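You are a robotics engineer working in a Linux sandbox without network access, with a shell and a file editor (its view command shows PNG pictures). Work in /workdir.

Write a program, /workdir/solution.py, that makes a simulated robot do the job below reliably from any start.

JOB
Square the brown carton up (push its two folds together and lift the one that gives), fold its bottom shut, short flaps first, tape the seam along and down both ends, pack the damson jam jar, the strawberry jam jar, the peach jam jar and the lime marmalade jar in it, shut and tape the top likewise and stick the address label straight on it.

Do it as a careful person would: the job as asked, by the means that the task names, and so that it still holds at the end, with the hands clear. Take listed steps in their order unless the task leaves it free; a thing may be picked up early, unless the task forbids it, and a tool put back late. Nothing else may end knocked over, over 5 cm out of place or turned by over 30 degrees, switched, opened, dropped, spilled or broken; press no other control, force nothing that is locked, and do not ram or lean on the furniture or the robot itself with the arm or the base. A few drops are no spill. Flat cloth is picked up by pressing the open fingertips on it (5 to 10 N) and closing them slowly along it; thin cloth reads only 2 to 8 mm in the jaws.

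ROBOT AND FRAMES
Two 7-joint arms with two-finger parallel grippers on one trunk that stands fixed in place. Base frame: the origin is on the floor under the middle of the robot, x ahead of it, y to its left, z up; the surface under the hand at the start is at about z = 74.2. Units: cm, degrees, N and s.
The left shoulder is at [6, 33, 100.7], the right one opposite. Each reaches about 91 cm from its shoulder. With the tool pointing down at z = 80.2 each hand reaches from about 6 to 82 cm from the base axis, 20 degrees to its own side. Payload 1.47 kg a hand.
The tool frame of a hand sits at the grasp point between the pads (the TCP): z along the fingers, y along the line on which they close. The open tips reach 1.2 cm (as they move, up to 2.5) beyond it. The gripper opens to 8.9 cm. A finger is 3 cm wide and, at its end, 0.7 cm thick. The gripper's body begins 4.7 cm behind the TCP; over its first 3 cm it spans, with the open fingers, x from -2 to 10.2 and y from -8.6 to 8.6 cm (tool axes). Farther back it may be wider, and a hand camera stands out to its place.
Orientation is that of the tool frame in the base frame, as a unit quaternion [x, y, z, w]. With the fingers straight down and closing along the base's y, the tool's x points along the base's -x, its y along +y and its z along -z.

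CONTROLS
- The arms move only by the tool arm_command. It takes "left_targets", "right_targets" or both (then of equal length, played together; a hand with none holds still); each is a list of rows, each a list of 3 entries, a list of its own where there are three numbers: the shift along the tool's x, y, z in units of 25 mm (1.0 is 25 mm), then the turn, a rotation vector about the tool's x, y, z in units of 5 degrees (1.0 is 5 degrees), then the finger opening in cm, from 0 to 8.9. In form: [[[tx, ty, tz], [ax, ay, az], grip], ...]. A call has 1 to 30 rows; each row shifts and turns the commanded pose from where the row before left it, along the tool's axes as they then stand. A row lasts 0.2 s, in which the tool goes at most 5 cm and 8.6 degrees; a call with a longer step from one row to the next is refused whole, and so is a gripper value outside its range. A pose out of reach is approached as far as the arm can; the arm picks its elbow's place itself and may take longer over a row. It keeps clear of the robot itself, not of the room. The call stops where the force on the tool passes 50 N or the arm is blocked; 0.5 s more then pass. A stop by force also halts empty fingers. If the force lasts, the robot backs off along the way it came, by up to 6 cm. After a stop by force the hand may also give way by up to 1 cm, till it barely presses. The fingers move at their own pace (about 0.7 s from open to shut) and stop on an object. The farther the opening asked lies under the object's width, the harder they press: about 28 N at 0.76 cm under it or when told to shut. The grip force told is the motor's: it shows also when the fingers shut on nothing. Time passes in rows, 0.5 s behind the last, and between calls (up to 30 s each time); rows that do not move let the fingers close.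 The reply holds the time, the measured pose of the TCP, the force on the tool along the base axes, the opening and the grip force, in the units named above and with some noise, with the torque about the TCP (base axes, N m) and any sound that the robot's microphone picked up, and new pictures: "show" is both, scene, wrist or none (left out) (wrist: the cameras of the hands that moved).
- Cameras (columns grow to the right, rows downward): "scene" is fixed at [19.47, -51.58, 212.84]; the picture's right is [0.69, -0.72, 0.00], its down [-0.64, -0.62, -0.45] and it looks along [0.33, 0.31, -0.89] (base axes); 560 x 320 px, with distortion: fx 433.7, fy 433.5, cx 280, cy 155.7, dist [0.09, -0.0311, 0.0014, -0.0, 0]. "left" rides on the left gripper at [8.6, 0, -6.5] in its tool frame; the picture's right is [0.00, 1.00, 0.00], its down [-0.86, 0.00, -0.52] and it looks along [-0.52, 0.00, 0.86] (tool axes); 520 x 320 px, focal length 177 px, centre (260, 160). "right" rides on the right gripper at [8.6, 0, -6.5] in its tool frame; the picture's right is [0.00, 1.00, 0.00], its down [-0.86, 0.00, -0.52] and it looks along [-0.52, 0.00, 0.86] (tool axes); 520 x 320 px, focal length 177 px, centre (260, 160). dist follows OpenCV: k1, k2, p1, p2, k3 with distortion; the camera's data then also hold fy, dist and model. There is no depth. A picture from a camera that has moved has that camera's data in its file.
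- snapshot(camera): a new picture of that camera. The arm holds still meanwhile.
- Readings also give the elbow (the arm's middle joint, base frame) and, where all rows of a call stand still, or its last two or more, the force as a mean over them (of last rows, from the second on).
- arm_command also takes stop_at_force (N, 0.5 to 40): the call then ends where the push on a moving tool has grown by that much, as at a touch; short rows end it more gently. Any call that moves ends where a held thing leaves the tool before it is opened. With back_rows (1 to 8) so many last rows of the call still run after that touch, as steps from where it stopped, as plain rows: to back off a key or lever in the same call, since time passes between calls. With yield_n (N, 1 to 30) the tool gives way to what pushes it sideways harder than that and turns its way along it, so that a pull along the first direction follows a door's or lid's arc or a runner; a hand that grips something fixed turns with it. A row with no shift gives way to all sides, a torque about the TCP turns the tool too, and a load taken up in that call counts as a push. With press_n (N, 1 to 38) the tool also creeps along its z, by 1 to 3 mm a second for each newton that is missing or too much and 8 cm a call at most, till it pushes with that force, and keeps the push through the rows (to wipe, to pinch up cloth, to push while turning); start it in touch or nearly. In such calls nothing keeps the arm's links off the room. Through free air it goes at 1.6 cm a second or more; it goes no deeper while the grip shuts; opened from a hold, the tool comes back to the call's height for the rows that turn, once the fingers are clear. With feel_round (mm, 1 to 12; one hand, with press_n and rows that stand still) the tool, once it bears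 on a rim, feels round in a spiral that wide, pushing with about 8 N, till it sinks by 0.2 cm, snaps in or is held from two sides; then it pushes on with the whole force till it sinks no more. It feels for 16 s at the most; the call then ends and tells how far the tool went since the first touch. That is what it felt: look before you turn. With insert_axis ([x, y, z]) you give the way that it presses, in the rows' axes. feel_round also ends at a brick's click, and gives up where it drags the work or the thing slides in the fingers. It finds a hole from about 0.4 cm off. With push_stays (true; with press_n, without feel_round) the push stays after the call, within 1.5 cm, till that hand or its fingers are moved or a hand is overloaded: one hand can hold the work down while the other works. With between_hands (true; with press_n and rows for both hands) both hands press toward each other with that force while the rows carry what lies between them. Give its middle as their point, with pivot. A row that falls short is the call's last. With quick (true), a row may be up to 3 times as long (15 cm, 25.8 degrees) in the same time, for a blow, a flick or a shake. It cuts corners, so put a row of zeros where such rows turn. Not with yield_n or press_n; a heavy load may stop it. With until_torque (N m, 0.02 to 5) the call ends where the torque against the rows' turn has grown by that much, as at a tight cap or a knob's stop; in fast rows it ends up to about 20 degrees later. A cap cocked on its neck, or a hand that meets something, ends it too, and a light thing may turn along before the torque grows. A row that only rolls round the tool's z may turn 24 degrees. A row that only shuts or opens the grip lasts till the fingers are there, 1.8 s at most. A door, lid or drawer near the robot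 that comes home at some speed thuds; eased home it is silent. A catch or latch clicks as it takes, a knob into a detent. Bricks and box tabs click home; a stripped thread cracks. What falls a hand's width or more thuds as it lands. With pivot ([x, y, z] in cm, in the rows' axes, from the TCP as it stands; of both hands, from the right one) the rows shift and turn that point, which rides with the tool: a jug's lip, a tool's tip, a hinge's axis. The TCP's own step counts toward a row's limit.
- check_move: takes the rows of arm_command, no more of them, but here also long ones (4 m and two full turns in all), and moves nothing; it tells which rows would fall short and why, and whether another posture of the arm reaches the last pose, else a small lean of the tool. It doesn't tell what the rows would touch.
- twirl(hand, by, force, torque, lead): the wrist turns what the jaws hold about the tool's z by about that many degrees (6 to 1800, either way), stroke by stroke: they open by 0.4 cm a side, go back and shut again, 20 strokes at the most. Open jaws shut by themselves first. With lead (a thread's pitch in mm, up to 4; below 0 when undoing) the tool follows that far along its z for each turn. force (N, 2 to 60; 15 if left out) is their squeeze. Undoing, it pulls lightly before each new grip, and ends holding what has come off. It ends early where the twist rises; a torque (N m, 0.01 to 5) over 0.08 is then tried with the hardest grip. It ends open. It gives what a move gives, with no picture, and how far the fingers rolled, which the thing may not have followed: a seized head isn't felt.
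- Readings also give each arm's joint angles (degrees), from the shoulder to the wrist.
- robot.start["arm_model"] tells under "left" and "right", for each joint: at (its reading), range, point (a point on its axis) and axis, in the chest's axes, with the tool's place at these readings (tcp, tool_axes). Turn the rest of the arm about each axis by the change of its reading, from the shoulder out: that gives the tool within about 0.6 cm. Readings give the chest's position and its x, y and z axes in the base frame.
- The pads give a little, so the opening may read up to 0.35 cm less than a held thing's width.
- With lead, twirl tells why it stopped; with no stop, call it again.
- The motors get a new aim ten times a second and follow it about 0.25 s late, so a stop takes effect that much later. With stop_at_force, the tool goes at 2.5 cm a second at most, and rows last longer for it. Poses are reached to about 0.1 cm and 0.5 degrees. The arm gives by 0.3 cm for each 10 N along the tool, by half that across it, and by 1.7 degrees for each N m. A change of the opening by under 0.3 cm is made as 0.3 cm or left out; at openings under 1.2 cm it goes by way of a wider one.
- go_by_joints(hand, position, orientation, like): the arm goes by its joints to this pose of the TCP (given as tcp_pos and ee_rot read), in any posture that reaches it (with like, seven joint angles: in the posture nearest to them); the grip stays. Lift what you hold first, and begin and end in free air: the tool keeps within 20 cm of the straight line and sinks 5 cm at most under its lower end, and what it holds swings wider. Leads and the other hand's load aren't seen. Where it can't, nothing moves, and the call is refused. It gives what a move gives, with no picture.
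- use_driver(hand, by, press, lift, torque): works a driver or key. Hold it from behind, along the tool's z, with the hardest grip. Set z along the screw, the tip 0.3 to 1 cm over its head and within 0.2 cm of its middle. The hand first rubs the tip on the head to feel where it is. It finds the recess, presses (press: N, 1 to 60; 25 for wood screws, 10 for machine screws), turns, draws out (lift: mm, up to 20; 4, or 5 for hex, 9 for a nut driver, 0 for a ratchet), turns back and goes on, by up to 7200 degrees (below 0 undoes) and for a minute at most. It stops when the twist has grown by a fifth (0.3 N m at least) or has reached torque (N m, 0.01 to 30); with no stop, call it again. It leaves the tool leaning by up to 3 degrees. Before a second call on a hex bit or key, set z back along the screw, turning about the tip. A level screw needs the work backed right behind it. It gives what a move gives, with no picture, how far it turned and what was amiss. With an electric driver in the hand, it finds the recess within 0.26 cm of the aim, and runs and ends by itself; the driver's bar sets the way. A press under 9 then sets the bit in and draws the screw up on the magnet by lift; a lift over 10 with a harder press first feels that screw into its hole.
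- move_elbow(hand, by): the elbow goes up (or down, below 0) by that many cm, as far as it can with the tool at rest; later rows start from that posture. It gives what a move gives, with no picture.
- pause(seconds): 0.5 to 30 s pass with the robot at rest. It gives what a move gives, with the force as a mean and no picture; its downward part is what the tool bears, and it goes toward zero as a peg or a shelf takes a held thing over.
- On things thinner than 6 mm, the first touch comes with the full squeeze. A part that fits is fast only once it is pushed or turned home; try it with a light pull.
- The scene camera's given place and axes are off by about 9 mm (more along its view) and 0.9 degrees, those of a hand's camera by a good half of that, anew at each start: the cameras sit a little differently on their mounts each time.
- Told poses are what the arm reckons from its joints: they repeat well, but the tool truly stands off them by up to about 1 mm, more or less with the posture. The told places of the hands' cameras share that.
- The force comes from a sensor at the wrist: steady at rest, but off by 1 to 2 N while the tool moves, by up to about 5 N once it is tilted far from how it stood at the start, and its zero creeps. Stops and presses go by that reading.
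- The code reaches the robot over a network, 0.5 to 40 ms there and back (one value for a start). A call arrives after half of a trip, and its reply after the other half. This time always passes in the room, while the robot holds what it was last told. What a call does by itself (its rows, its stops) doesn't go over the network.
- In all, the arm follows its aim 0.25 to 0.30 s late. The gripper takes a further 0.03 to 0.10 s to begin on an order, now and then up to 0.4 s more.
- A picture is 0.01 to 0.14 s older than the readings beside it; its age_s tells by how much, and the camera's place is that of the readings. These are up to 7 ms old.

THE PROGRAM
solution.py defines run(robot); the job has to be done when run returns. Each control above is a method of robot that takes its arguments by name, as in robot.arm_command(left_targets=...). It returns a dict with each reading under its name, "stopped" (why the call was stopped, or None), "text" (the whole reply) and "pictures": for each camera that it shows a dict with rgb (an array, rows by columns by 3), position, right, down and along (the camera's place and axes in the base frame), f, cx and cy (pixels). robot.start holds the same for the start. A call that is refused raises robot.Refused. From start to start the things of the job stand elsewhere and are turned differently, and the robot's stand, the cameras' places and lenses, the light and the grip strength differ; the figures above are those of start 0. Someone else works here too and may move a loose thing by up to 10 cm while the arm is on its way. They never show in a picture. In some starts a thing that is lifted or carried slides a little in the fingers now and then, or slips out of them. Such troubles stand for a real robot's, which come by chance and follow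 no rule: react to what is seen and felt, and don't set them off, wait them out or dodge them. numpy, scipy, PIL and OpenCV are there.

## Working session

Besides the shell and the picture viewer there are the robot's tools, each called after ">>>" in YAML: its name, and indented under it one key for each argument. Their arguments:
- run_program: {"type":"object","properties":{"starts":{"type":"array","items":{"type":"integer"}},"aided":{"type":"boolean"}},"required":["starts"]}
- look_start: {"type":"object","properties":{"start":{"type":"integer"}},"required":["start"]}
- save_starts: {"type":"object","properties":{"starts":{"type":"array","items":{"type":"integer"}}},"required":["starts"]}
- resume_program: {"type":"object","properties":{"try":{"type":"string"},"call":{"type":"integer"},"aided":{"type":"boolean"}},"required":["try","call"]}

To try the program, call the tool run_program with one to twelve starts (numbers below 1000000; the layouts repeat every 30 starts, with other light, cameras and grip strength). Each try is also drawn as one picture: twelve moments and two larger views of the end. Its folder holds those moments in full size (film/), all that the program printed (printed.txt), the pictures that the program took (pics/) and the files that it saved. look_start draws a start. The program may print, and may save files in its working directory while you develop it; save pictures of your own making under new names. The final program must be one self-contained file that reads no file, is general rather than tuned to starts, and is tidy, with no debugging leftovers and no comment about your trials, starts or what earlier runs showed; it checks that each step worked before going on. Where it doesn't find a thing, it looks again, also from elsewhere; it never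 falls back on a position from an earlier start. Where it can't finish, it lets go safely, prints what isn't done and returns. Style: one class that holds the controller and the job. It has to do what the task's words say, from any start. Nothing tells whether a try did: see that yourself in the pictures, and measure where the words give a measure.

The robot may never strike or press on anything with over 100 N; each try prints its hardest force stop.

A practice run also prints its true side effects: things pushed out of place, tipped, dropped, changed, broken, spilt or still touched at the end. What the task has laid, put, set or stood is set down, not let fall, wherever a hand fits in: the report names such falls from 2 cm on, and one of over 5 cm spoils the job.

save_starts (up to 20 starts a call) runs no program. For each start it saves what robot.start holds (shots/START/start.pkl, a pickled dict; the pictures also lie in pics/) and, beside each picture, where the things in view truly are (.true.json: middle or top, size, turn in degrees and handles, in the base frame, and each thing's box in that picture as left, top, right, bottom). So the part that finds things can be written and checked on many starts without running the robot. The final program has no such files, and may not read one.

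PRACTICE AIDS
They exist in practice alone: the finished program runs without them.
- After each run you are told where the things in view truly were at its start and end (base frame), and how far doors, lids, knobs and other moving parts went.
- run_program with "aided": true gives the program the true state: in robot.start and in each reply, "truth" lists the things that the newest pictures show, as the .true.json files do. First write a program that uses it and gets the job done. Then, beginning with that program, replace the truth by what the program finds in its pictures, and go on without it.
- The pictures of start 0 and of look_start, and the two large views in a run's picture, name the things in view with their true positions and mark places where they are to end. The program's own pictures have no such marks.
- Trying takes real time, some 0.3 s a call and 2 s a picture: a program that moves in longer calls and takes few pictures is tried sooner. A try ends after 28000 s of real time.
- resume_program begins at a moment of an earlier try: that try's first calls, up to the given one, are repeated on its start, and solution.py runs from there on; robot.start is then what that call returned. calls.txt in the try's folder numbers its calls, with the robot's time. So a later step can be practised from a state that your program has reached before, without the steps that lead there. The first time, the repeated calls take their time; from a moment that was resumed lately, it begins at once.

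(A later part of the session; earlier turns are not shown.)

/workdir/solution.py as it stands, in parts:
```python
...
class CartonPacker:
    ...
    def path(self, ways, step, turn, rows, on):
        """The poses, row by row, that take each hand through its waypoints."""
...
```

>>> run_program:
  starts: [371,372,373,374,375,376,377,378,379,380,381,382]

```text
start 371: the program ran to its end; ended at 1202 s after 625 calls; force stops 0; side effects: none; picture: runs/124_start371/film.png
truly, at the start (base frame, cm): brown carton middle [69.3, -24.0, 74.4], turned -77.0 degrees; damson jam jar middle [58.6, -0.4, 77.1], turned 26.0 degrees; brown carton inside top [65.5, -24.9, 81.5], turned -77.0 degrees; strawberry jam jar middle [60.3, 17.1, 77.1], turned 13.0 degrees; peach jam jar middle [71.0, 18.0, 77.1], turned -95.0 degrees; lime marmalade jar middle [58.6, 8.1, 77.1], turned 110.0 degrees; address label middle [71.2, 2.6, 81.5], turned -87.0 degrees; brown carton left bottom flap middle [61.1, -22.8, 75.0], turned to 0.0 degrees (shut 90.0, open 0.0); brown carton front bottom flap middle [61.4, -25.9, 74.4], turned to 0.0 degrees (shut 90.0, open 0.0); brown carton left wall middle [68.6, -21.1, 75.0], turned to 2.0 degrees (shut 90.0, open 0.0); label feeder middle [73.8, 2.7, 77.7], turned -87.0 degrees; brown carton back bottom flap middle [64.6, -39.5, 75.3], turned to 0.0 degrees (shut 90.0, open 0.0)
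truly, at the end (base frame, cm): brown carton middle [68.6, -15.1, 78.9], turned -42.0 degrees; address label middle [63.5, -20.5, 83.7], turned -132.0 degrees; brown carton back top flap middle [61.6, -23.3, 83.5], turned to 90.0 degrees (shut 90.0, open 0.0); brown carton back wall middle [59.2, -26.0, 78.9], turned to 91.3 degrees (shut 90.0, open 0.0); brown carton left top flap middle [59.0, -16.1, 83.1], turned to 89.7 degrees (shut 90.0, open 0.0); brown carton right top flap middle [68.8, -25.0, 83.1], turned to 89.7 degrees (shut 90.0, open 0.0); brown carton front top flap middle [66.2, -17.8, 83.5], turned to 90.0 degrees (shut 90.0, open 0.0); brown carton left wall middle [56.3, -13.8, 78.9], turned to 88.7 degrees (shut 90.0, open 0.0)
truly, parts that move: brown carton left bottom flap turns from 90 (shut) to 0 (open) degrees: 0 at the start, 0 to 101.3 on the way, 89.7 at the end; brown carton front bottom flap turns from 90 (shut) to 0 (open) degrees: 0 at the start, -0.4 to 90.3 on the way, 90 at the end; brown carton left wall turns from 90 (shut) to 0 (open) degrees: 2 at the start, 2 to 134.8 on the way, 88.7 at the end; brown carton back bottom flap turns from 90 (shut) to 0 (open) degrees: 0 at the start, -0.8 to 90.3 on the way, 90 at the end; brown carton left top flap turns from 90 (shut) to 0 (open) degrees: 0 at the start, -3.2 to 90 on the way, 89.7 at the end; brown carton front top flap turns from 90 (shut) to 0 (open) degrees: 0 at the start, -62.9 to 90.3 on the way, 90 at the end; brown carton back wall turns from 90 (shut) to 0 (open) degrees: 178 at the start, 45.2 to 178 on the way, 91.3 at the end; brown carton back top flap turns from 90 (shut) to 0 (open) degrees: 0 at the start, -60.5 to 90.3 on the way, 90 at the end

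start 372: the program ran to its end; ended at 1161 s after 606 calls; force stops 0; side effects: none; picture: runs/124_start372/film.png
truly, at the start (base frame, cm): brown carton middle [60.9, -15.5, 74.4], turned -66.0 degrees; damson jam jar middle [54.4, 24.7, 77.1], turned -80.0 degrees; brown carton inside top [57.3, -17.1, 81.5], turned -66.0 degrees; strawberry jam jar middle [55.7, 6.3, 77.1], turned 39.0 degrees; peach jam jar middle [66.1, 25.8, 77.1], turned 80.0 degrees; lime marmalade jar middle [58.2, 15.3, 77.1], turned -108.0 degrees; address label middle [74.0, 12.6, 81.5], turned -83.0 degrees; brown carton left bottom flap middle [52.6, -15.9, 75.0], turned to 0.0 degrees (shut 90.0, open 0.0); brown carton front bottom flap middle [53.5, -18.8, 74.4], turned to 0.0 degrees (shut 90.0, open 0.0); brown carton left wall middle [59.7, -12.7, 75.0], turned to 2.0 degrees (shut 90.0, open 0.0); brown carton left top flap middle [66.7, -9.5, 75.0], turned to 0.0 degrees (shut 90.0, open 0.0); brown carton front top flap middle [68.3, -12.1, 74.4], turned to 0.0 degrees (shut 90.0, open 0.0); brown carton back bottom flap middle [59.2, -31.5, 75.3], turned to 0.0 degrees (shut 90.0, open 0.0); brown carton back wall middle [66.6, -28.2, 75.3], turned to 178.0 degrees (shut 90.0, open 0.0); brown carton back top flap middle [74.0, -24.9, 75.3], turned to 0.0 degrees (shut 90.0, open 0.0); label feeder middle [76.6, 12.9, 77.7], turned -83.0 degrees
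truly, at the end (base frame, cm): brown carton middle [64.7, -12.9, 78.9], turned -40.0 degrees; address label middle [59.9, -18.3, 83.7], turned -130.0 degrees; brown carton back top flap middle [58.0, -21.4, 83.5], turned to 90.0 degrees (shut 90.0, open 0.0); brown carton back wall middle [55.7, -24.1, 78.9], turned to 91.3 degrees (shut 90.0, open 0.0); brown carton right top flap middle [65.3, -22.8, 83.1], turned to 89.7 degrees (shut 90.0, open 0.0); brown carton left top flap middle [55.2, -14.2, 83.1], turned to 89.7 degrees (shut 90.0, open 0.0); brown carton front top flap middle [62.4, -15.7, 83.5], turned to 90.0 degrees (shut 90.0, open 0.0); brown carton left wall middle [52.4, -12.0, 78.9], turned to 88.7 degrees (shut 90.0, open 0.0)
truly, parts that move: brown carton left bottom flap turns from 90 (shut) to 0 (open) degrees: 0 at the start, 0 to 101.1 on the way, 89.7 at the end; brown carton front bottom flap turns from 90 (shut) to 0 (open) degrees: 0 at the start, 0 to 90.3 on the way, 90 at the end; brown carton left wall turns from 90 (shut) to 0 (open) degrees: 2 at the start, 2 to 135 on the way, 88.7 at the end; brown carton left top flap turns from 90 (shut) to 0 (open) degrees: 0 at the start, -2.7 to 90 on the way, 89.7 at the end; brown carton front top flap turns from 90 (shut) to 0 (open) degrees: 0 at the start, -62.3 to 90.3 on the way, 90 at the end; brown carton back bottom flap turns from 90 (shut) to 0 (open) degrees: 0 at the start, 0 to 90.3 on the way, 90 at the end; brown carton back wall turns from 90 (shut) to 0 (open) degrees: 178 at the start, 45 to 178 on the way, 91.3 at the end; brown carton back top flap turns from 90 (shut) to 0 (open) degrees: 0 at the start, -61.3 to 90.3 on the way, 90 at the end

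start 373: the program ran to its end; ended at 193 s after 146 calls; force stops 0; side effects: none; picture: runs/124_start373/film.png
truly, at the start (base frame, cm): damson jam jar middle [61.7, 13.0, 77.1], turned 1.0 degrees; brown carton inside top [65.8, -18.0, 81.5], turned -103.0 degrees; strawberry jam jar middle [60.1, 1.7, 77.1], turned -1.0 degrees; peach jam jar middle [82.0, 19.8, 77.1], turned -85.0 degrees; lime marmalade jar middle [69.1, 6.0, 77.1], turned -88.0 degrees; address label middle [79.7, 7.4, 81.5], turned -88.0 degrees; brown carton back bottom flap middle [58.7, -30.7, 75.3], turned to 0.0 degrees (shut 90.0, open 0.0); brown carton right bottom flap middle [58.4, -33.7, 74.6], turned to -0.0 degrees (shut 90.0, open 0.0); brown carton front bottom flap middle [61.7, -17.0, 74.4], turned to 0.0 degrees (shut 90.0, open 0.0); brown carton left bottom flap middle [62.8, -14.2, 75.0], turned to 0.0 degrees (shut 90.0, open 0.0); brown carton back wall middle [66.6, -32.5, 75.3], turned to 178.0 degrees (shut 90.0, open 0.0); brown carton left wall middle [70.3, -15.9, 75.0], turned to 2.0 degrees (shut 90.0, open 0.0)
truly, at the end (base frame, cm): damson jam jar middle [61.7, 13.0, 77.1], turned 1.0 degrees; brown carton inside top [65.8, -18.0, 81.5], turned -103.0 degrees; strawberry jam jar middle [60.1, 1.7, 77.1], turned -1.0 degrees; peach jam jar middle [82.0, 19.8, 77.1], turned -85.0 degrees; lime marmalade jar middle [69.1, 6.0, 77.1], turned -88.0 degrees; address label middle [79.7, 7.4, 81.5], turned -88.0 degrees; brown carton back bottom flap middle [58.7, -30.7, 75.3], turned to 0.0 degrees (shut 90.0, open 0.0); brown carton back wall middle [66.6, -32.5, 75.3], turned to 178.0 degrees (shut 90.0, open 0.0)
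truly, parts that move: brown carton back bottom flap turns from 90 (shut) to 0 (open) degrees: 0 at the start, 0 to 0 on the way, 0 at the end; brown carton right bottom flap turns from 90 (shut) to 0 (open) degrees: -0 at the start, -0 to -0 on the way, -0 at the end; brown carton front bottom flap turns from 90 (shut) to 0 (open) degrees: 0 at the start, 0 to 0 on the way, 0 at the end; brown carton left bottom flap turns from 90 (shut) to 0 (open) degrees: 0 at the start, 0 to 0 on the way, 0 at the end; brown carton back wall turns from 90 (shut) to 0 (open) degrees: 178 at the start, 178 to 178 on the way, 178 at the end; brown carton left wall turns from 90 (shut) to 0 (open) degrees: 2 at the start, 2 to 2 on the way, 2 at the end; brown carton left top flap turns from 90 (shut) to 0 (open) degrees: 0 at the start, 0 to 0 on the way, 0 at the end; brown carton front top flap turns from 90 (shut) to 0 (open) degrees: 0 at the start, 0 to 0 on the way, 0 at the end
Stopped because the peach jam jar is not to be seen on the table. Not done: finding the jars, squaring the carton up, standing it bottom up, shutting and taping its bottom, turning it over, opening it wide, packing the damson jam jar, packing the strawberry jam jar, packing the peach jam jar, packing the lime marmalade jar, shutting and taping its top, sticking the label on.

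start 374: the program ran to its end; ended at 1182 s after 613 calls; force stops 0; side effects: none; picture: runs/124_start374/film.png
truly, at the start (base frame, cm): brown carton middle [50.9, -15.9, 74.4], turned -62.0 degrees; damson jam jar middle [49.4, 19.8, 77.1], turned 87.0 degrees; brown carton inside top [47.4, -17.7, 81.5], turned -62.0 degrees; strawberry jam jar middle [58.0, 26.3, 77.1], turned 88.0 degrees; peach jam jar middle [46.0, 11.2, 77.1], turned -12.0 degrees; lime marmalade jar middle [54.8, 11.4, 77.1], turned -114.0 degrees; address label middle [66.0, 13.0, 81.5], turned -90.0 degrees; brown carton left bottom flap middle [42.6, -16.9, 75.0], turned to 0.0 degrees (shut 90.0, open 0.0); brown carton front bottom flap middle [43.7, -19.7, 74.4], turned to 0.0 degrees (shut 90.0, open 0.0); brown carton left wall middle [49.5, -13.2, 75.0], turned to 2.0 degrees (shut 90.0, open 0.0); brown carton left top flap middle [56.3, -9.6, 75.0], turned to 0.0 degrees (shut 90.0, open 0.0); brown carton back bottom flap middle [50.3, -32.1, 75.3], turned to 0.0 degrees (shut 90.0, open 0.0); brown carton front top flap middle [58.1, -12.1, 74.4], turned to 0.0 degrees (shut 90.0, open 0.0); brown carton back wall middle [57.5, -28.2, 75.3], turned to 178.0 degrees (shut 90.0, open 0.0); brown carton back top flap middle [64.7, -24.4, 75.3], turned to 0.0 degrees (shut 90.0, open 0.0); label feeder middle [68.6, 13.0, 77.7], turned -90.0 degrees
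truly, at the end (base frame, cm): brown carton middle [64.5, -9.9, 78.9], turned -35.0 degrees; address label middle [60.0, -15.6, 83.7], turned -125.0 degrees; brown carton back top flap middle [58.3, -18.8, 83.5], turned to 89.9 degrees (shut 90.0, open 0.0); brown carton back wall middle [56.2, -21.7, 78.9], turned to 90.2 degrees (shut 90.0, open 0.0); brown carton left top flap middle [54.9, -12.0, 83.1], turned to 89.7 degrees (shut 90.0, open 0.0); brown carton right top flap middle [65.8, -19.6, 83.1], turned to 89.7 degrees (shut 90.0, open 0.0); brown carton front top flap middle [62.4, -12.8, 83.5], turned to 90.0 degrees (shut 90.0, open 0.0); red tape gun middle [58.3, -50.4, 76.9], turned 0.0 degrees; brown carton left wall middle [52.0, -10.0, 78.9], turned to 89.8 degrees (shut 90.0, open 0.0)
truly, parts that move: brown carton left bottom flap turns from 90 (shut) to 0 (open) degrees: 0 at the start, 0 to 99.2 on the way, 89.7 at the end; brown carton front bottom flap turns from 90 (shut) to 0 (open) degrees: 0 at the start, -0.3 to 90.3 on the way, 90 at the end; brown carton left wall turns from 90 (shut) to 0 (open) degrees: 2 at the start, 2 to 135 on the way, 89.8 at the end; brown carton left top flap turns from 90 (shut) to 0 (open) degrees: 0 at the start, -1.9 to 90 on the way, 89.7 at the end; brown carton back bottom flap turns from 90 (shut) to 0 (open) degrees: 0 at the start, 0 to 90.3 on the way, 90 at the end; brown carton front top flap turns from 90 (shut) to 0 (open) degrees: 0 at the start, -62.8 to 90.3 on the way, 90 at the end; brown carton back wall turns from 90 (shut) to 0 (open) degrees: 178 at the start, 45 to 178 on the way, 90.2 at the end; brown carton back top flap turns from 90 (shut) to 0 (open) degrees: 0 at the start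, -60.5 to 90.3 on the way, 89.9 at the end

start 375: the program ran to its end; ended at 391 s after 248 calls; force stops 0; side effects: none; picture: runs/124_start375/film.png
truly, at the start (base frame, cm): damson jam jar middle [63.6, 12.1, 77.1], turned 109.0 degrees; brown carton inside top [60.1, -27.4, 81.5], turned -107.0 degrees; strawberry jam jar middle [51.0, 5.3, 77.1], turned -60.0 degrees; peach jam jar middle [51.8, -3.2, 77.1], turned 100.0 degrees; lime marmalade jar middle [60.0, 0.5, 77.1], turned 9.0 degrees; address label middle [73.8, -1.8, 81.5], turned -82.0 degrees; brown carton left bottom flap middle [57.4, -23.4, 75.0], turned to 0.0 degrees (shut 90.0, open 0.0); brown carton front bottom flap middle [56.2, -26.2, 74.4], turned to 0.0 degrees (shut 90.0, open 0.0); brown carton back bottom flap middle [52.0, -39.5, 75.3], turned to 0.0 degrees (shut 90.0, open 0.0); brown carton right bottom flap middle [51.4, -42.5, 74.6], turned to -0.0 degrees (shut 90.0, open 0.0); brown carton left wall middle [64.8, -25.7, 75.0], turned to 2.0 degrees (shut 90.0, open 0.0); brown carton back wall middle [59.7, -42.0, 75.3], turned to 178.0 degrees (shut 90.0, open 0.0); brown carton right wall middle [58.8, -44.9, 74.6], turned to 2.0 degrees (shut 90.0, open 0.0); brown carton left top flap middle [72.2, -28.1, 75.0], turned to 0.0 degrees (shut 90.0, open 0.0); brown carton front top flap middle [71.7, -31.1, 74.4], turned to 0.0 degrees (shut 90.0, open 0.0); brown carton back top flap middle [67.5, -44.4, 75.3], turned to 0.0 degrees (shut 90.0, open 0.0)
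truly, at the end (base frame, cm): brown carton middle [56.1, -32.2, 85.8], turned -45.0 degrees; damson jam jar middle [63.6, 12.1, 77.1], turned 109.0 degrees; strawberry jam jar middle [51.0, 5.3, 77.1], turned -60.0 degrees; peach jam jar middle [51.8, -3.2, 77.1], turned 100.0 degrees; lime marmalade jar middle [60.0, 0.5, 77.1], turned 9.0 degrees; address label middle [73.8, -1.8, 81.5], turned -82.0 degrees; brown carton front bottom flap middle [58.1, -30.2, 92.6], turned to 52.2 degrees (shut 90.0, open 0.0); brown carton left bottom flap middle [56.5, -22.4, 90.2], turned to 86.9 degrees (shut 90.0, open 0.0); brown carton back bottom flap middle [64.3, -24.0, 92.6], turned to 52.2 degrees (shut 90.0, open 0.0); brown carton right bottom flap middle [65.9, -31.8, 90.2], turned to 86.9 degrees (shut 90.0, open 0.0); brown carton left wall middle [54.0, -19.9, 85.8], turned to 89.9 degrees (shut 90.0, open 0.0); brown carton right wall middle [68.4, -34.3, 85.8], turned to 89.9 degrees (shut 90.0, open 0.0); brown carton back wall middle [66.3, -22.0, 85.8], turned to 90.1 degrees (shut 90.0, open 0.0); brown carton front top flap middle [56.2, -32.1, 77.7], turned to 1.5 degrees (shut 90.0, open 0.0); brown carton left top flap middle [54.0, -19.9, 78.1], turned to 0.0 degrees (shut 90.0, open 0.0); brown carton right top flap middle [68.4, -34.3, 78.1], turned to -0.0 degrees (shut 90.0, open 0.0)
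truly, parts that move: brown carton left bottom flap turns from 90 (shut) to 0 (open) degrees: 0 at the start, 0 to 105.1 on the way, 86.9 at the end; brown carton front bottom flap turns from 90 (shut) to 0 (open) degrees: 0 at the start, 0 to 90.3 on the way, 52.2 at the end; brown carton back bottom flap turns from 90 (shut) to 0 (open) degrees: 0 at the start, 0 to 90.3 on the way, 52.2 at the end; brown carton right bottom flap turns from 90 (shut) to 0 (open) degrees: -0 at the start, -0 to 107.6 on the way, 86.9 at the end; brown carton left wall turns from 90 (shut) to 0 (open) degrees: 2 at the start, 2 to 135 on the way, 89.9 at the end; brown carton back wall turns from 90 (shut) to 0 (open) degrees: 178 at the start, 45 to 178 on the way, 90.1 at the end; brown carton right wall turns from 90 (shut) to 0 (open) degrees: 2 at the start, 2 to 135 on the way, 89.9 at the end; brown carton left top flap turns from 90 (shut) to 0 (open) degrees: 0 at the start, 0 to 0 on the way, 0 at the end
Stopped because the tape gun is not to be seen. Not done: shutting and taping its bottom, turning it over, opening it wide, packing the damson jam jar, packing the strawberry jam jar, packing the peach jam jar, packing the lime marmalade jar, shutting and taping its top, sticking the label on.

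start 376: the program ran to its end; ended at 1130 s after 594 calls; force stops 0; side effects: none; picture: runs/124_start376/film.png
truly, at the start (base frame, cm): brown carton middle [61.6, -20.1, 74.4], turned -90.0 degrees; damson jam jar middle [53.1, 16.0, 77.1], turned -105.0 degrees; brown carton inside top [57.6, -20.1, 81.5], turned -90.0 degrees; strawberry jam jar middle [52.6, 4.3, 77.1], turned 130.0 degrees; peach jam jar middle [65.0, 18.1, 77.1], turned 14.0 degrees; lime marmalade jar middle [63.2, 5.2, 77.1], turned 116.0 degrees; address label middle [75.2, 8.2, 81.5], turned -85.0 degrees; brown carton left bottom flap middle [53.8, -17.0, 75.0], turned to 0.0 degrees (shut 90.0, open 0.0); brown carton front bottom flap middle [53.4, -20.0, 74.4], turned to 0.0 degrees (shut 90.0, open 0.0); brown carton back bottom flap middle [53.3, -34.0, 75.3], turned to 0.0 degrees (shut 90.0, open 0.0); brown carton left wall middle [61.6, -17.1, 75.0], turned to 2.0 degrees (shut 90.0, open 0.0); brown carton back wall middle [61.5, -34.1, 75.3], turned to 178.0 degrees (shut 90.0, open 0.0); brown carton left top flap middle [69.3, -17.1, 75.0], turned to 0.0 degrees (shut 90.0, open 0.0); brown carton front top flap middle [69.7, -20.2, 74.4], turned to 0.0 degrees (shut 90.0, open 0.0); label feeder middle [77.8, 8.4, 77.7], turned -85.0 degrees; brown carton back top flap middle [69.6, -34.1, 75.3], turned to 0.0 degrees (shut 90.0, open 0.0)
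truly, at the end (base frame, cm): brown carton middle [66.2, -15.4, 78.9], turned -42.0 degrees; address label middle [61.1, -21.0, 83.7], turned -132.0 degrees; brown carton back top flap middle [59.1, -23.5, 83.5], turned to 89.9 degrees (shut 90.0, open 0.0); brown carton back wall middle [56.8, -26.2, 78.9], turned to 90.9 degrees (shut 90.0, open 0.0); brown carton left top flap middle [56.6, -16.3, 83.1], turned to 89.7 degrees (shut 90.0, open 0.0); brown carton right top flap middle [66.4, -25.2, 83.1], turned to 89.7 degrees (shut 90.0, open 0.0); brown carton front top flap middle [63.8, -18.0, 83.5], turned to 90.0 degrees (shut 90.0, open 0.0); brown carton left wall middle [53.9, -13.9, 78.9], turned to 89.1 degrees (shut 90.0, open 0.0); brown carton right wall middle [69.1, -27.6, 78.9], turned to 89.1 degrees (shut 90.0, open 0.0)
truly, parts that move: brown carton left bottom flap turns from 90 (shut) to 0 (open) degrees: 0 at the start, 0 to 101.2 on the way, 89.7 at the end; brown carton front bottom flap turns from 90 (shut) to 0 (open) degrees: 0 at the start, -0.3 to 90.3 on the way, 90 at the end; brown carton back bottom flap turns from 90 (shut) to 0 (open) degrees: 0 at the start, -0.7 to 90.3 on the way, 90 at the end; brown carton left wall turns from 90 (shut) to 0 (open) degrees: 2 at the start, 2 to 135 on the way, 89.1 at the end; brown carton back wall turns from 90 (shut) to 0 (open) degrees: 178 at the start, 45 to 178 on the way, 90.9 at the end; brown carton left top flap turns from 90 (shut) to 0 (open) degrees: 0 at the start, -2.6 to 90 on the way, 89.7 at the end; brown carton front top flap turns from 90 (shut) to 0 (open) degrees: 0 at the start, -62.3 to 90.3 on the way, 90 at the end; brown carton back top flap turns from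 90 (shut) to 0 (open) degrees: 0 at the start, -60.6 to 90.3 on the way, 89.9 at the end

start 377: the program ran to its end; ended at 1099 s after 566 calls; force stops 0; side effects: none; picture: runs/124_start377/film.png
truly, at the start (base frame, cm): damson jam jar middle [58.0, 3.3, 77.1], turned 87.0 degrees; brown carton inside top [56.9, -20.8, 81.5], turned -108.0 degrees; strawberry jam jar middle [48.9, 4.5, 77.1], turned 135.0 degrees; peach jam jar middle [53.7, 14.0, 77.1], turned 19.0 degrees; lime marmalade jar middle [68.8, 16.2, 77.1], turned 177.0 degrees; address label middle [71.0, 3.0, 81.5], turned -90.0 degrees; brown carton back bottom flap middle [48.6, -32.8, 75.3], turned to 0.0 degrees (shut 90.0, open 0.0); brown carton back wall middle [56.3, -35.3, 75.3], turned to 178.0 degrees (shut 90.0, open 0.0); brown carton front bottom flap middle [52.9, -19.5, 74.4], turned to 0.0 degrees (shut 90.0, open 0.0); brown carton left bottom flap middle [54.2, -16.8, 75.0], turned to 0.0 degrees (shut 90.0, open 0.0); brown carton back top flap middle [64.0, -37.8, 75.3], turned to 0.0 degrees (shut 90.0, open 0.0); brown carton left wall middle [61.6, -19.2, 75.0], turned to 2.0 degrees (shut 90.0, open 0.0); brown carton front top flap middle [68.4, -24.5, 74.4], turned to 0.0 degrees (shut 90.0, open 0.0); brown carton left top flap middle [68.9, -21.6, 75.0], turned to 0.0 degrees (shut 90.0, open 0.0); red tape gun middle [62.2, -58.6, 76.9], turned 5.0 degrees
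truly, at the end (base frame, cm): brown carton middle [66.4, -14.9, 78.9], turned -41.0 degrees; address label middle [61.6, -20.4, 83.7], turned -131.0 degrees; brown carton back top flap middle [59.4, -23.2, 83.5], turned to 90.0 degrees (shut 90.0, open 0.0); brown carton back wall middle [57.1, -25.9, 78.9], turned to 90.2 degrees (shut 90.0, open 0.0); brown carton left top flap middle [56.7, -16.1, 83.1], turned to 89.7 degrees (shut 90.0, open 0.0); brown carton front top flap middle [64.1, -17.7, 83.5], turned to 90.0 degrees (shut 90.0, open 0.0); brown carton left wall middle [54.0, -13.8, 78.9], turned to 89.8 degrees (shut 90.0, open 0.0)
truly, parts that move: brown carton back bottom flap turns from 90 (shut) to 0 (open) degrees: 0 at the start, 0 to 90.3 on the way, 90 at the end; brown carton back wall turns from 90 (shut) to 0 (open) degrees: 178 at the start, 45 to 178 on the way, 90.2 at the end; brown carton front bottom flap turns from 90 (shut) to 0 (open) degrees: 0 at the start, -0.2 to 90.3 on the way, 90 at the end; brown carton left bottom flap turns from 90 (shut) to 0 (open) degrees: 0 at the start, 0 to 98.7 on the way, 89.7 at the end; brown carton back top flap turns from 90 (shut) to 0 (open) degrees: 0 at the start, -60.3 to 90.3 on the way, 90 at the end; brown carton left wall turns from 90 (shut) to 0 (open) degrees: 2 at the start, 2 to 135 on the way, 89.8 at the end; brown carton front top flap turns from 90 (shut) to 0 (open) degrees: 0 at the start, -62.7 to 90.3 on the way, 90 at the end; brown carton left top flap turns from 90 (shut) to 0 (open) degrees: 0 at the start, -1.5 to 90 on the way, 89.7 at the end

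start 378: the program ran to its end; ended at 1105 s after 578 calls; force stops 0; side effects: none; picture: runs/124_start378/film.png
truly, at the start (base frame, cm): brown carton middle [66.7, -25.8, 74.4], turned -105.0 degrees; damson jam jar middle [52.7, 1.9, 77.1], turned -3.0 degrees; brown carton inside top [62.9, -24.8, 81.5], turned -105.0 degrees; strawberry jam jar middle [60.8, -6.2, 77.1], turned 46.0 degrees; peach jam jar middle [53.0, -6.3, 77.1], turned 178.0 degrees; lime marmalade jar middle [59.8, 11.0, 77.1], turned 147.0 degrees; address label middle [71.2, 3.8, 81.5], turned -86.0 degrees; brown carton back bottom flap middle [55.1, -37.2, 75.3], turned to 0.0 degrees (shut 90.0, open 0.0); brown carton front bottom flap middle [58.9, -23.7, 74.4], turned to 0.0 degrees (shut 90.0, open 0.0); brown carton right bottom flap middle [54.7, -40.2, 74.6], turned to -0.0 degrees (shut 90.0, open 0.0); brown carton left bottom flap middle [60.0, -20.9, 75.0], turned to 0.0 degrees (shut 90.0, open 0.0); brown carton back wall middle [63.0, -39.3, 75.3], turned to 178.0 degrees (shut 90.0, open 0.0); brown carton left wall middle [67.5, -22.9, 75.0], turned to 2.0 degrees (shut 90.0, open 0.0); brown carton back top flap middle [70.8, -41.5, 75.3], turned to 0.0 degrees (shut 90.0, open 0.0); brown carton front top flap middle [74.5, -28.0, 74.4], turned to 0.0 degrees (shut 90.0, open 0.0); brown carton left top flap middle [75.0, -25.0, 75.0], turned to 0.0 degrees (shut 90.0, open 0.0)
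truly, at the end (base frame, cm): brown carton middle [66.2, -20.0, 78.9], turned -46.0 degrees; address label middle [60.6, -25.0, 83.7], turned -136.0 degrees; brown carton back top flap middle [58.5, -27.7, 83.5], turned to 90.0 degrees (shut 90.0, open 0.0); brown carton left top flap middle [56.5, -20.3, 83.1], turned to 89.7 degrees (shut 90.0, open 0.0); brown carton back wall middle [56.0, -30.1, 78.9], turned to 90.7 degrees (shut 90.0, open 0.0); brown carton right top flap middle [65.7, -29.9, 83.1], turned to 89.7 degrees (shut 90.0, open 0.0); brown carton front top flap middle [63.6, -22.5, 83.5], turned to 90.0 degrees (shut 90.0, open 0.0); brown carton left wall middle [54.0, -17.8, 78.9], turned to 89.3 degrees (shut 90.0, open 0.0)
truly, parts that move: brown carton back bottom flap turns from 90 (shut) to 0 (open) degrees: 0 at the start, -0.2 to 90.3 on the way, 90 at the end; brown carton front bottom flap turns from 90 (shut) to 0 (open) degrees: 0 at the start, 0 to 90.3 on the way, 90 at the end; brown carton right bottom flap turns from 90 (shut) to 0 (open) degrees: -0 at the start, -0 to 113.6 on the way, 89.7 at the end; brown carton left bottom flap turns from 90 (shut) to 0 (open) degrees: 0 at the start, 0 to 103.9 on the way, 89.7 at the end; brown carton back wall turns from 90 (shut) to 0 (open) degrees: 178 at the start, 45 to 178 on the way, 90.7 at the end; brown carton left wall turns from 90 (shut) to 0 (open) degrees: 2 at the start, 2 to 135 on the way, 89.3 at the end; brown carton back top flap turns from 90 (shut) to 0 (open) degrees: 0 at the start, -60.8 to 90.3 on the way, 90 at the end; brown carton front top flap turns from 90 (shut) to 0 (open) degrees: 0 at the start, -63 to 90.3 on the way, 90 at the end

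start 379: the program ran to its end; ended at 1179 s after 604 calls; force stops 0; side effects: none; picture: runs/124_start379/film.png
truly, at the start (base frame, cm): damson jam jar middle [65.0, 21.2, 77.1], turned 55.0 degrees; brown carton inside top [62.8, -12.0, 81.5], turned -89.0 degrees; strawberry jam jar middle [65.4, 10.8, 77.1], turned 173.0 degrees; peach jam jar middle [74.9, 24.1, 77.1], turned 25.0 degrees; lime marmalade jar middle [74.5, 10.0, 77.1], turned 81.0 degrees; address label middle [86.0, 13.0, 81.5], turned -90.0 degrees; brown carton back bottom flap middle [58.8, -26.0, 75.3], turned to 0.0 degrees (shut 90.0, open 0.0); brown carton front bottom flap middle [58.6, -12.0, 74.4], turned to 0.0 degrees (shut 90.0, open 0.0); brown carton left bottom flap middle [58.9, -9.0, 75.0], turned to 0.0 degrees (shut 90.0, open 0.0); brown carton back wall middle [66.9, -25.9, 75.3], turned to 178.0 degrees (shut 90.0, open 0.0); brown carton left wall middle [66.7, -8.9, 75.0], turned to 2.0 degrees (shut 90.0, open 0.0); brown carton back top flap middle [75.0, -25.8, 75.3], turned to 0.0 degrees (shut 90.0, open 0.0); brown carton left top flap middle [74.4, -8.8, 75.0], turned to 0.0 degrees (shut 90.0, open 0.0); brown carton front top flap middle [74.9, -11.8, 74.4], turned to 0.0 degrees (shut 90.0, open 0.0)
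truly, at the end (base frame, cm): brown carton middle [72.0, -13.2, 78.9], turned -40.0 degrees; address label middle [66.9, -18.7, 83.7], turned -130.0 degrees; brown carton back top flap middle [65.2, -21.6, 83.5], turned to 90.0 degrees (shut 90.0, open 0.0); brown carton back wall middle [62.9, -24.3, 78.9], turned to 90.7 degrees (shut 90.0, open 0.0); brown carton left top flap middle [62.4, -14.5, 83.1], turned to 89.7 degrees (shut 90.0, open 0.0); brown carton right top flap middle [72.5, -23.1, 83.1], turned to 89.7 degrees (shut 90.0, open 0.0); brown carton front top flap middle [69.8, -16.0, 83.5], turned to 90.0 degrees (shut 90.0, open 0.0); brown carton left wall middle [59.7, -12.2, 78.9], turned to 89.3 degrees (shut 90.0, open 0.0)
truly, parts that move: brown carton back bottom flap turns from 90 (shut) to 0 (open) degrees: 0 at the start, -1.5 to 90.4 on the way, 90 at the end; brown carton front bottom flap turns from 90 (shut) to 0 (open) degrees: 0 at the start, -1.5 to 90.3 on the way, 90 at the end; brown carton left bottom flap turns from 90 (shut) to 0 (open) degrees: 0 at the start, 0 to 100.2 on the way, 89.7 at the end; brown carton back wall turns from 90 (shut) to 0 (open) degrees: 178 at the start, 45 to 178 on the way, 90.7 at the end; brown carton left wall turns from 90 (shut) to 0 (open) degrees: 2 at the start, 2 to 135 on the way, 89.3 at the end; brown carton back top flap turns from 90 (shut) to 0 (open) degrees: 0 at the start, -59.3 to 90.3 on the way, 90 at the end; brown carton left top flap turns from 90 (shut) to 0 (open) degrees: 0 at the start, -2.7 to 90 on the way, 89.7 at the end; brown carton front top flap turns from 90 (shut) to 0 (open) degrees: 0 at the start, -62.6 to 90.3 on the way, 90 at the end

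start 380: the program ran to its end; ended at 1109 s after 580 calls; force stops 0; side effects: none; picture: runs/124_start380/film.png
truly, at the start (base frame, cm): brown carton middle [67.3, -26.8, 74.4], turned -88.0 degrees; damson jam jar middle [59.3, 4.7, 77.1], turned 158.0 degrees; brown carton inside top [63.3, -27.0, 81.5], turned -88.0 degrees; strawberry jam jar middle [58.8, -4.7, 77.1], turned -127.0 degrees; peach jam jar middle [66.9, 11.2, 77.1], turned -7.0 degrees; lime marmalade jar middle [69.8, -2.0, 77.1], turned 8.0 degrees; address label middle [80.7, -0.5, 81.5], turned -89.0 degrees; brown carton front bottom flap middle [59.1, -27.1, 74.4], turned to 0.0 degrees (shut 90.0, open 0.0); brown carton left bottom flap middle [59.4, -24.1, 75.0], turned to 0.0 degrees (shut 90.0, open 0.0); brown carton back bottom flap middle [59.6, -41.1, 75.3], turned to 0.0 degrees (shut 90.0, open 0.0); brown carton left wall middle [67.2, -23.8, 75.0], turned to 2.0 degrees (shut 90.0, open 0.0); brown carton back wall middle [67.8, -40.8, 75.3], turned to 178.0 degrees (shut 90.0, open 0.0); brown carton left top flap middle [74.9, -23.5, 75.0], turned to 0.0 degrees (shut 90.0, open 0.0); brown carton front top flap middle [75.4, -26.5, 74.4], turned to 0.0 degrees (shut 90.0, open 0.0); brown carton back top flap middle [75.9, -40.5, 75.3], turned to 0.0 degrees (shut 90.0, open 0.0)
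truly, at the end (base frame, cm): brown carton middle [68.8, -21.9, 78.9], turned -48.0 degrees; address label middle [63.1, -26.3, 83.7], turned -139.0 degrees; brown carton back top flap middle [60.8, -29.1, 83.5], turned to 90.0 degrees (shut 90.0, open 0.0); brown carton left top flap middle [59.0, -21.7, 83.1], turned to 89.7 degrees (shut 90.0, open 0.0); brown carton back wall middle [58.1, -31.5, 78.9], turned to 90.4 degrees (shut 90.0, open 0.0); brown carton right top flap middle [67.8, -31.6, 83.1], turned to 89.7 degrees (shut 90.0, open 0.0); brown carton front top flap middle [66.1, -24.2, 83.5], turned to 90.0 degrees (shut 90.0, open 0.0); brown carton left wall middle [56.6, -19.1, 78.9], turned to 89.6 degrees (shut 90.0, open 0.0)
truly, parts that move: brown carton front bottom flap turns from 90 (shut) to 0 (open) degrees: 0 at the start, -0.1 to 90.3 on the way, 90 at the end; brown carton left bottom flap turns from 90 (shut) to 0 (open) degrees: 0 at the start, 0 to 100.2 on the way, 89.7 at the end; brown carton back bottom flap turns from 90 (shut) to 0 (open) degrees: 0 at the start, 0 to 90.3 on the way, 90 at the end; brown carton left wall turns from 90 (shut) to 0 (open) degrees: 2 at the start, 2 to 135 on the way, 89.6 at the end; brown carton back wall turns from 90 (shut) to 0 (open) degrees: 178 at the start, 45 to 178 on the way, 90.4 at the end; brown carton left top flap turns from 90 (shut) to 0 (open) degrees: 0 at the start, -2.7 to 90 on the way, 89.7 at the end; brown carton front top flap turns from 90 (shut) to 0 (open) degrees: 0 at the start, -62.6 to 90.3 on the way, 90 at the end; brown carton back top flap turns from 90 (shut) to 0 (open) degrees: 0 at the start, -61.1 to 90.3 on the way, 90 at the end

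start 381: the program ran to its end; ended at 1250 s after 669 calls; force stops 0; side effects: none; picture: runs/124_start381/film.png
truly, at the start (base frame, cm): damson jam jar middle [60.5, 24.8, 77.1], turned 36.0 degrees; brown carton inside top [57.0, -9.6, 81.5], turned -96.0 degrees; strawberry jam jar middle [53.1, 12.2, 77.1], turned -3.0 degrees; peach jam jar middle [73.3, 24.4, 77.1], turned -159.0 degrees; lime marmalade jar middle [60.8, 7.7, 77.1], turned -64.0 degrees; address label middle [74.9, 11.9, 81.5], turned -92.0 degrees; brown carton front bottom flap middle [52.8, -9.1, 74.4], turned to 0.0 degrees (shut 90.0, open 0.0); brown carton left bottom flap middle [53.5, -6.2, 75.0], turned to 0.0 degrees (shut 90.0, open 0.0); brown carton back bottom flap middle [51.3, -23.1, 75.3], turned to 0.0 degrees (shut 90.0, open 0.0); brown carton left wall middle [61.2, -7.0, 75.0], turned to 2.0 degrees (shut 90.0, open 0.0); brown carton back wall middle [59.4, -23.9, 75.3], turned to 178.0 degrees (shut 90.0, open 0.0); brown carton left top flap middle [68.9, -7.8, 75.0], turned to 0.0 degrees (shut 90.0, open 0.0); brown carton front top flap middle [69.0, -10.9, 74.4], turned to 0.0 degrees (shut 90.0, open 0.0); brown carton back top flap middle [67.5, -24.8, 75.3], turned to 0.0 degrees (shut 90.0, open 0.0)
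truly, at the end (base frame, cm): brown carton middle [65.2, -12.4, 78.9], turned -38.0 degrees; address label middle [60.5, -18.2, 83.7], turned -128.0 degrees; brown carton back top flap middle [58.7, -21.0, 83.5], turned to 90.0 degrees (shut 90.0, open 0.0); brown carton back wall middle [56.5, -23.8, 78.9], turned to 91.0 degrees (shut 90.0, open 0.0); brown carton left top flap middle [55.7, -14.0, 83.1], turned to 89.7 degrees (shut 90.0, open 0.0); brown carton right top flap middle [66.0, -22.2, 83.1], turned to 89.7 degrees (shut 90.0, open 0.0); brown carton front top flap middle [63.0, -15.2, 83.5], turned to 90.0 degrees (shut 90.0, open 0.0); brown carton left wall middle [52.8, -11.8, 78.9], turned to 89.1 degrees (shut 90.0, open 0.0)
truly, parts that move: brown carton front bottom flap turns from 90 (shut) to 0 (open) degrees: 0 at the start, -0.1 to 90.3 on the way, 90 at the end; brown carton left bottom flap turns from 90 (shut) to 0 (open) degrees: 0 at the start, 0 to 105.4 on the way, 89.7 at the end; brown carton back bottom flap turns from 90 (shut) to 0 (open) degrees: 0 at the start, 0 to 90.3 on the way, 90 at the end; brown carton left wall turns from 90 (shut) to 0 (open) degrees: 2 at the start, 2 to 135 on the way, 89.1 at the end; brown carton back wall turns from 90 (shut) to 0 (open) degrees: 178 at the start, 45 to 178 on the way, 91 at the end; brown carton left top flap turns from 90 (shut) to 0 (open) degrees: 0 at the start, -2.6 to 90 on the way, 89.7 at the end; brown carton front top flap turns from 90 (shut) to 0 (open) degrees: 0 at the start, -62.3 to 90.3 on the way, 90 at the end; brown carton back top flap turns from 90 (shut) to 0 (open) degrees: 0 at the start, -61.1 to 90.3 on the way, 90 at the end

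start 382: the program ran to its end; ended at 1144 s after 594 calls; force stops 0; side effects: none; picture: runs/124_start382/film.png
truly, at the start (base frame, cm): brown carton middle [70.9, -18.2, 74.4], turned -107.0 degrees; damson jam jar middle [60.3, 21.1, 77.1], turned 140.0 degrees; brown carton inside top [67.1, -17.1, 81.5], turned -107.0 degrees; strawberry jam jar middle [60.4, 8.1, 77.1], turned -168.0 degrees; peach jam jar middle [70.6, 21.1, 77.1], turned -137.0 degrees; lime marmalade jar middle [68.1, 4.4, 77.1], turned 112.0 degrees; address label middle [81.0, 8.0, 81.5], turned -90.0 degrees; brown carton back bottom flap middle [59.1, -29.3, 75.3], turned to 0.0 degrees (shut 90.0, open 0.0); brown carton front bottom flap middle [63.1, -15.9, 74.4], turned to 0.0 degrees (shut 90.0, open 0.0); brown carton left bottom flap middle [64.4, -13.1, 75.0], turned to 0.0 degrees (shut 90.0, open 0.0); brown carton right bottom flap middle [58.6, -32.2, 74.6], turned to -0.0 degrees (shut 90.0, open 0.0); brown carton back wall middle [66.8, -31.6, 75.3], turned to 178.0 degrees (shut 90.0, open 0.0); brown carton left wall middle [71.8, -15.3, 75.0], turned to 2.0 degrees (shut 90.0, open 0.0); label feeder middle [83.6, 8.0, 77.7], turned -90.0 degrees
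truly, at the end (base frame, cm): brown carton middle [68.0, -14.4, 78.9], turned -41.0 degrees; address label middle [62.9, -19.7, 83.7], turned -130.0 degrees; brown carton back top flap middle [60.9, -22.5, 83.5], turned to 90.0 degrees (shut 90.0, open 0.0); brown carton back wall middle [58.6, -25.2, 78.9], turned to 90.2 degrees (shut 90.0, open 0.0); brown carton left top flap middle [58.3, -15.4, 83.1], turned to 89.7 degrees (shut 90.0, open 0.0); brown carton right top flap middle [68.3, -24.1, 83.1], turned to 89.7 degrees (shut 90.0, open 0.0); brown carton front top flap middle [65.7, -17.1, 83.5], turned to 90.0 degrees (shut 90.0, open 0.0); brown carton left wall middle [55.6, -13.1, 78.9], turned to 89.8 degrees (shut 90.0, open 0.0); brown carton right wall middle [71.0, -26.5, 78.9], turned to 89.8 degrees (shut 90.0, open 0.0)
truly, parts that move: brown carton back bottom flap turns from 90 (shut) to 0 (open) degrees: 0 at the start, 0 to 90.3 on the way, 90 at the end; brown carton front bottom flap turns from 90 (shut) to 0 (open) degrees: 0 at the start, -0.4 to 90.3 on the way, 90 at the end; brown carton left bottom flap turns from 90 (shut) to 0 (open) degrees: 0 at the start, 0 to 101.2 on the way, 89.7 at the end; brown carton right bottom flap turns from 90 (shut) to 0 (open) degrees: -0 at the start, -0 to 107 on the way, 89.7 at the end; brown carton back wall turns from 90 (shut) to 0 (open) degrees: 178 at the start, 45 to 178 on the way, 90.2 at the end; brown carton left wall turns from 90 (shut) to 0 (open) degrees: 2 at the start, 2 to 135 on the way, 89.8 at the end; brown carton left top flap turns from 90 (shut) to 0 (open) degrees: 0 at the start, -2.4 to 90 on the way, 89.7 at the end; brown carton front top flap turns from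 90 (shut) to 0 (open) degrees: 0 at the start, -62.8 to 90.3 on the way, 90 at the end
```

```bash
cd /workdir; cmp solution.py dev/final_121.py && echo same; ls runs/124_start373/pics | grep png | tr '\n' ' ' | cut -c1-600; echo; ls runs/124_start375/pics | grep png | tr '\n' ' '; python3 - <<'E'
import glob,cv2,numpy as np,os
def sheet(fs,out):
    im=[cv2.putText(cv2.imread(f),os.path.basename(f)[:-4],(5,20),0,0.7,(0,255,255),2) for f in fs]
    im+= [im[0]*0]*(-len(im)%3)
    cv2.imwrite(out,np.vstack([np.hstack(im[i:i+3]) for i in range(0,len(im),3)]))
f=sorted(glob.glob('/workdir/runs/124_start373/pics/*left.png'))
sheet(f[:9],'/workdir/v/s373.png')
E
```

```text
same
000_left.png 000_right.png 000_scene.png 007_right.png 011_left.png 012_right.png 018_left.png 019_right.png 025_left.png 026_right.png 034_left.png 039_left.png 044_right.png 049_left.png 054_right.png 063_left.png 068_left.png 073_right.png 078_left.png 083_right.png 093_left.png 098_left.png 103_right.png 107_left.png 112_right.png 121_left.png 126_left.png 131_right.png 135_left.png 140_right.png 149_left.png 153_left.png 158_right.png 162_left.png 167_right.png 

000_left.png 000_right.png 000_scene.png 006_right.png 010_left.png 011_right.png 017_left.png 018_right.png 024_left.png 025_right.png 033_right.png 040_right.png 047_right.png 054_right.png 077_right.png 101_right.png 110_right.png 119_right.png 124_left.png 153_right.png 157_right.png 162_right.png 167_right.png 173_right.png 175_right.png 177_right.png 179_right.png 181_right.png 186_right.png 188_right.png 190_right.png 192_right.png 194_right.png 198_right.png 200_right.png 203_right.png 205_right.png 207_right.png 211_right.png 213_right.png 215_right.png 217_right.png 220_right.png 228_right.png 230_right.png 232_right.png 234_right.png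 237_right.png 243_right.png 245_right.png 247_right.png 249_right.png 251_right.png 258_right.png 260_right.png 262_right.png 264_right.png 266_right.png 272_right.png 275_right.png 277_right.png 279_right.png 281_right.png 
```

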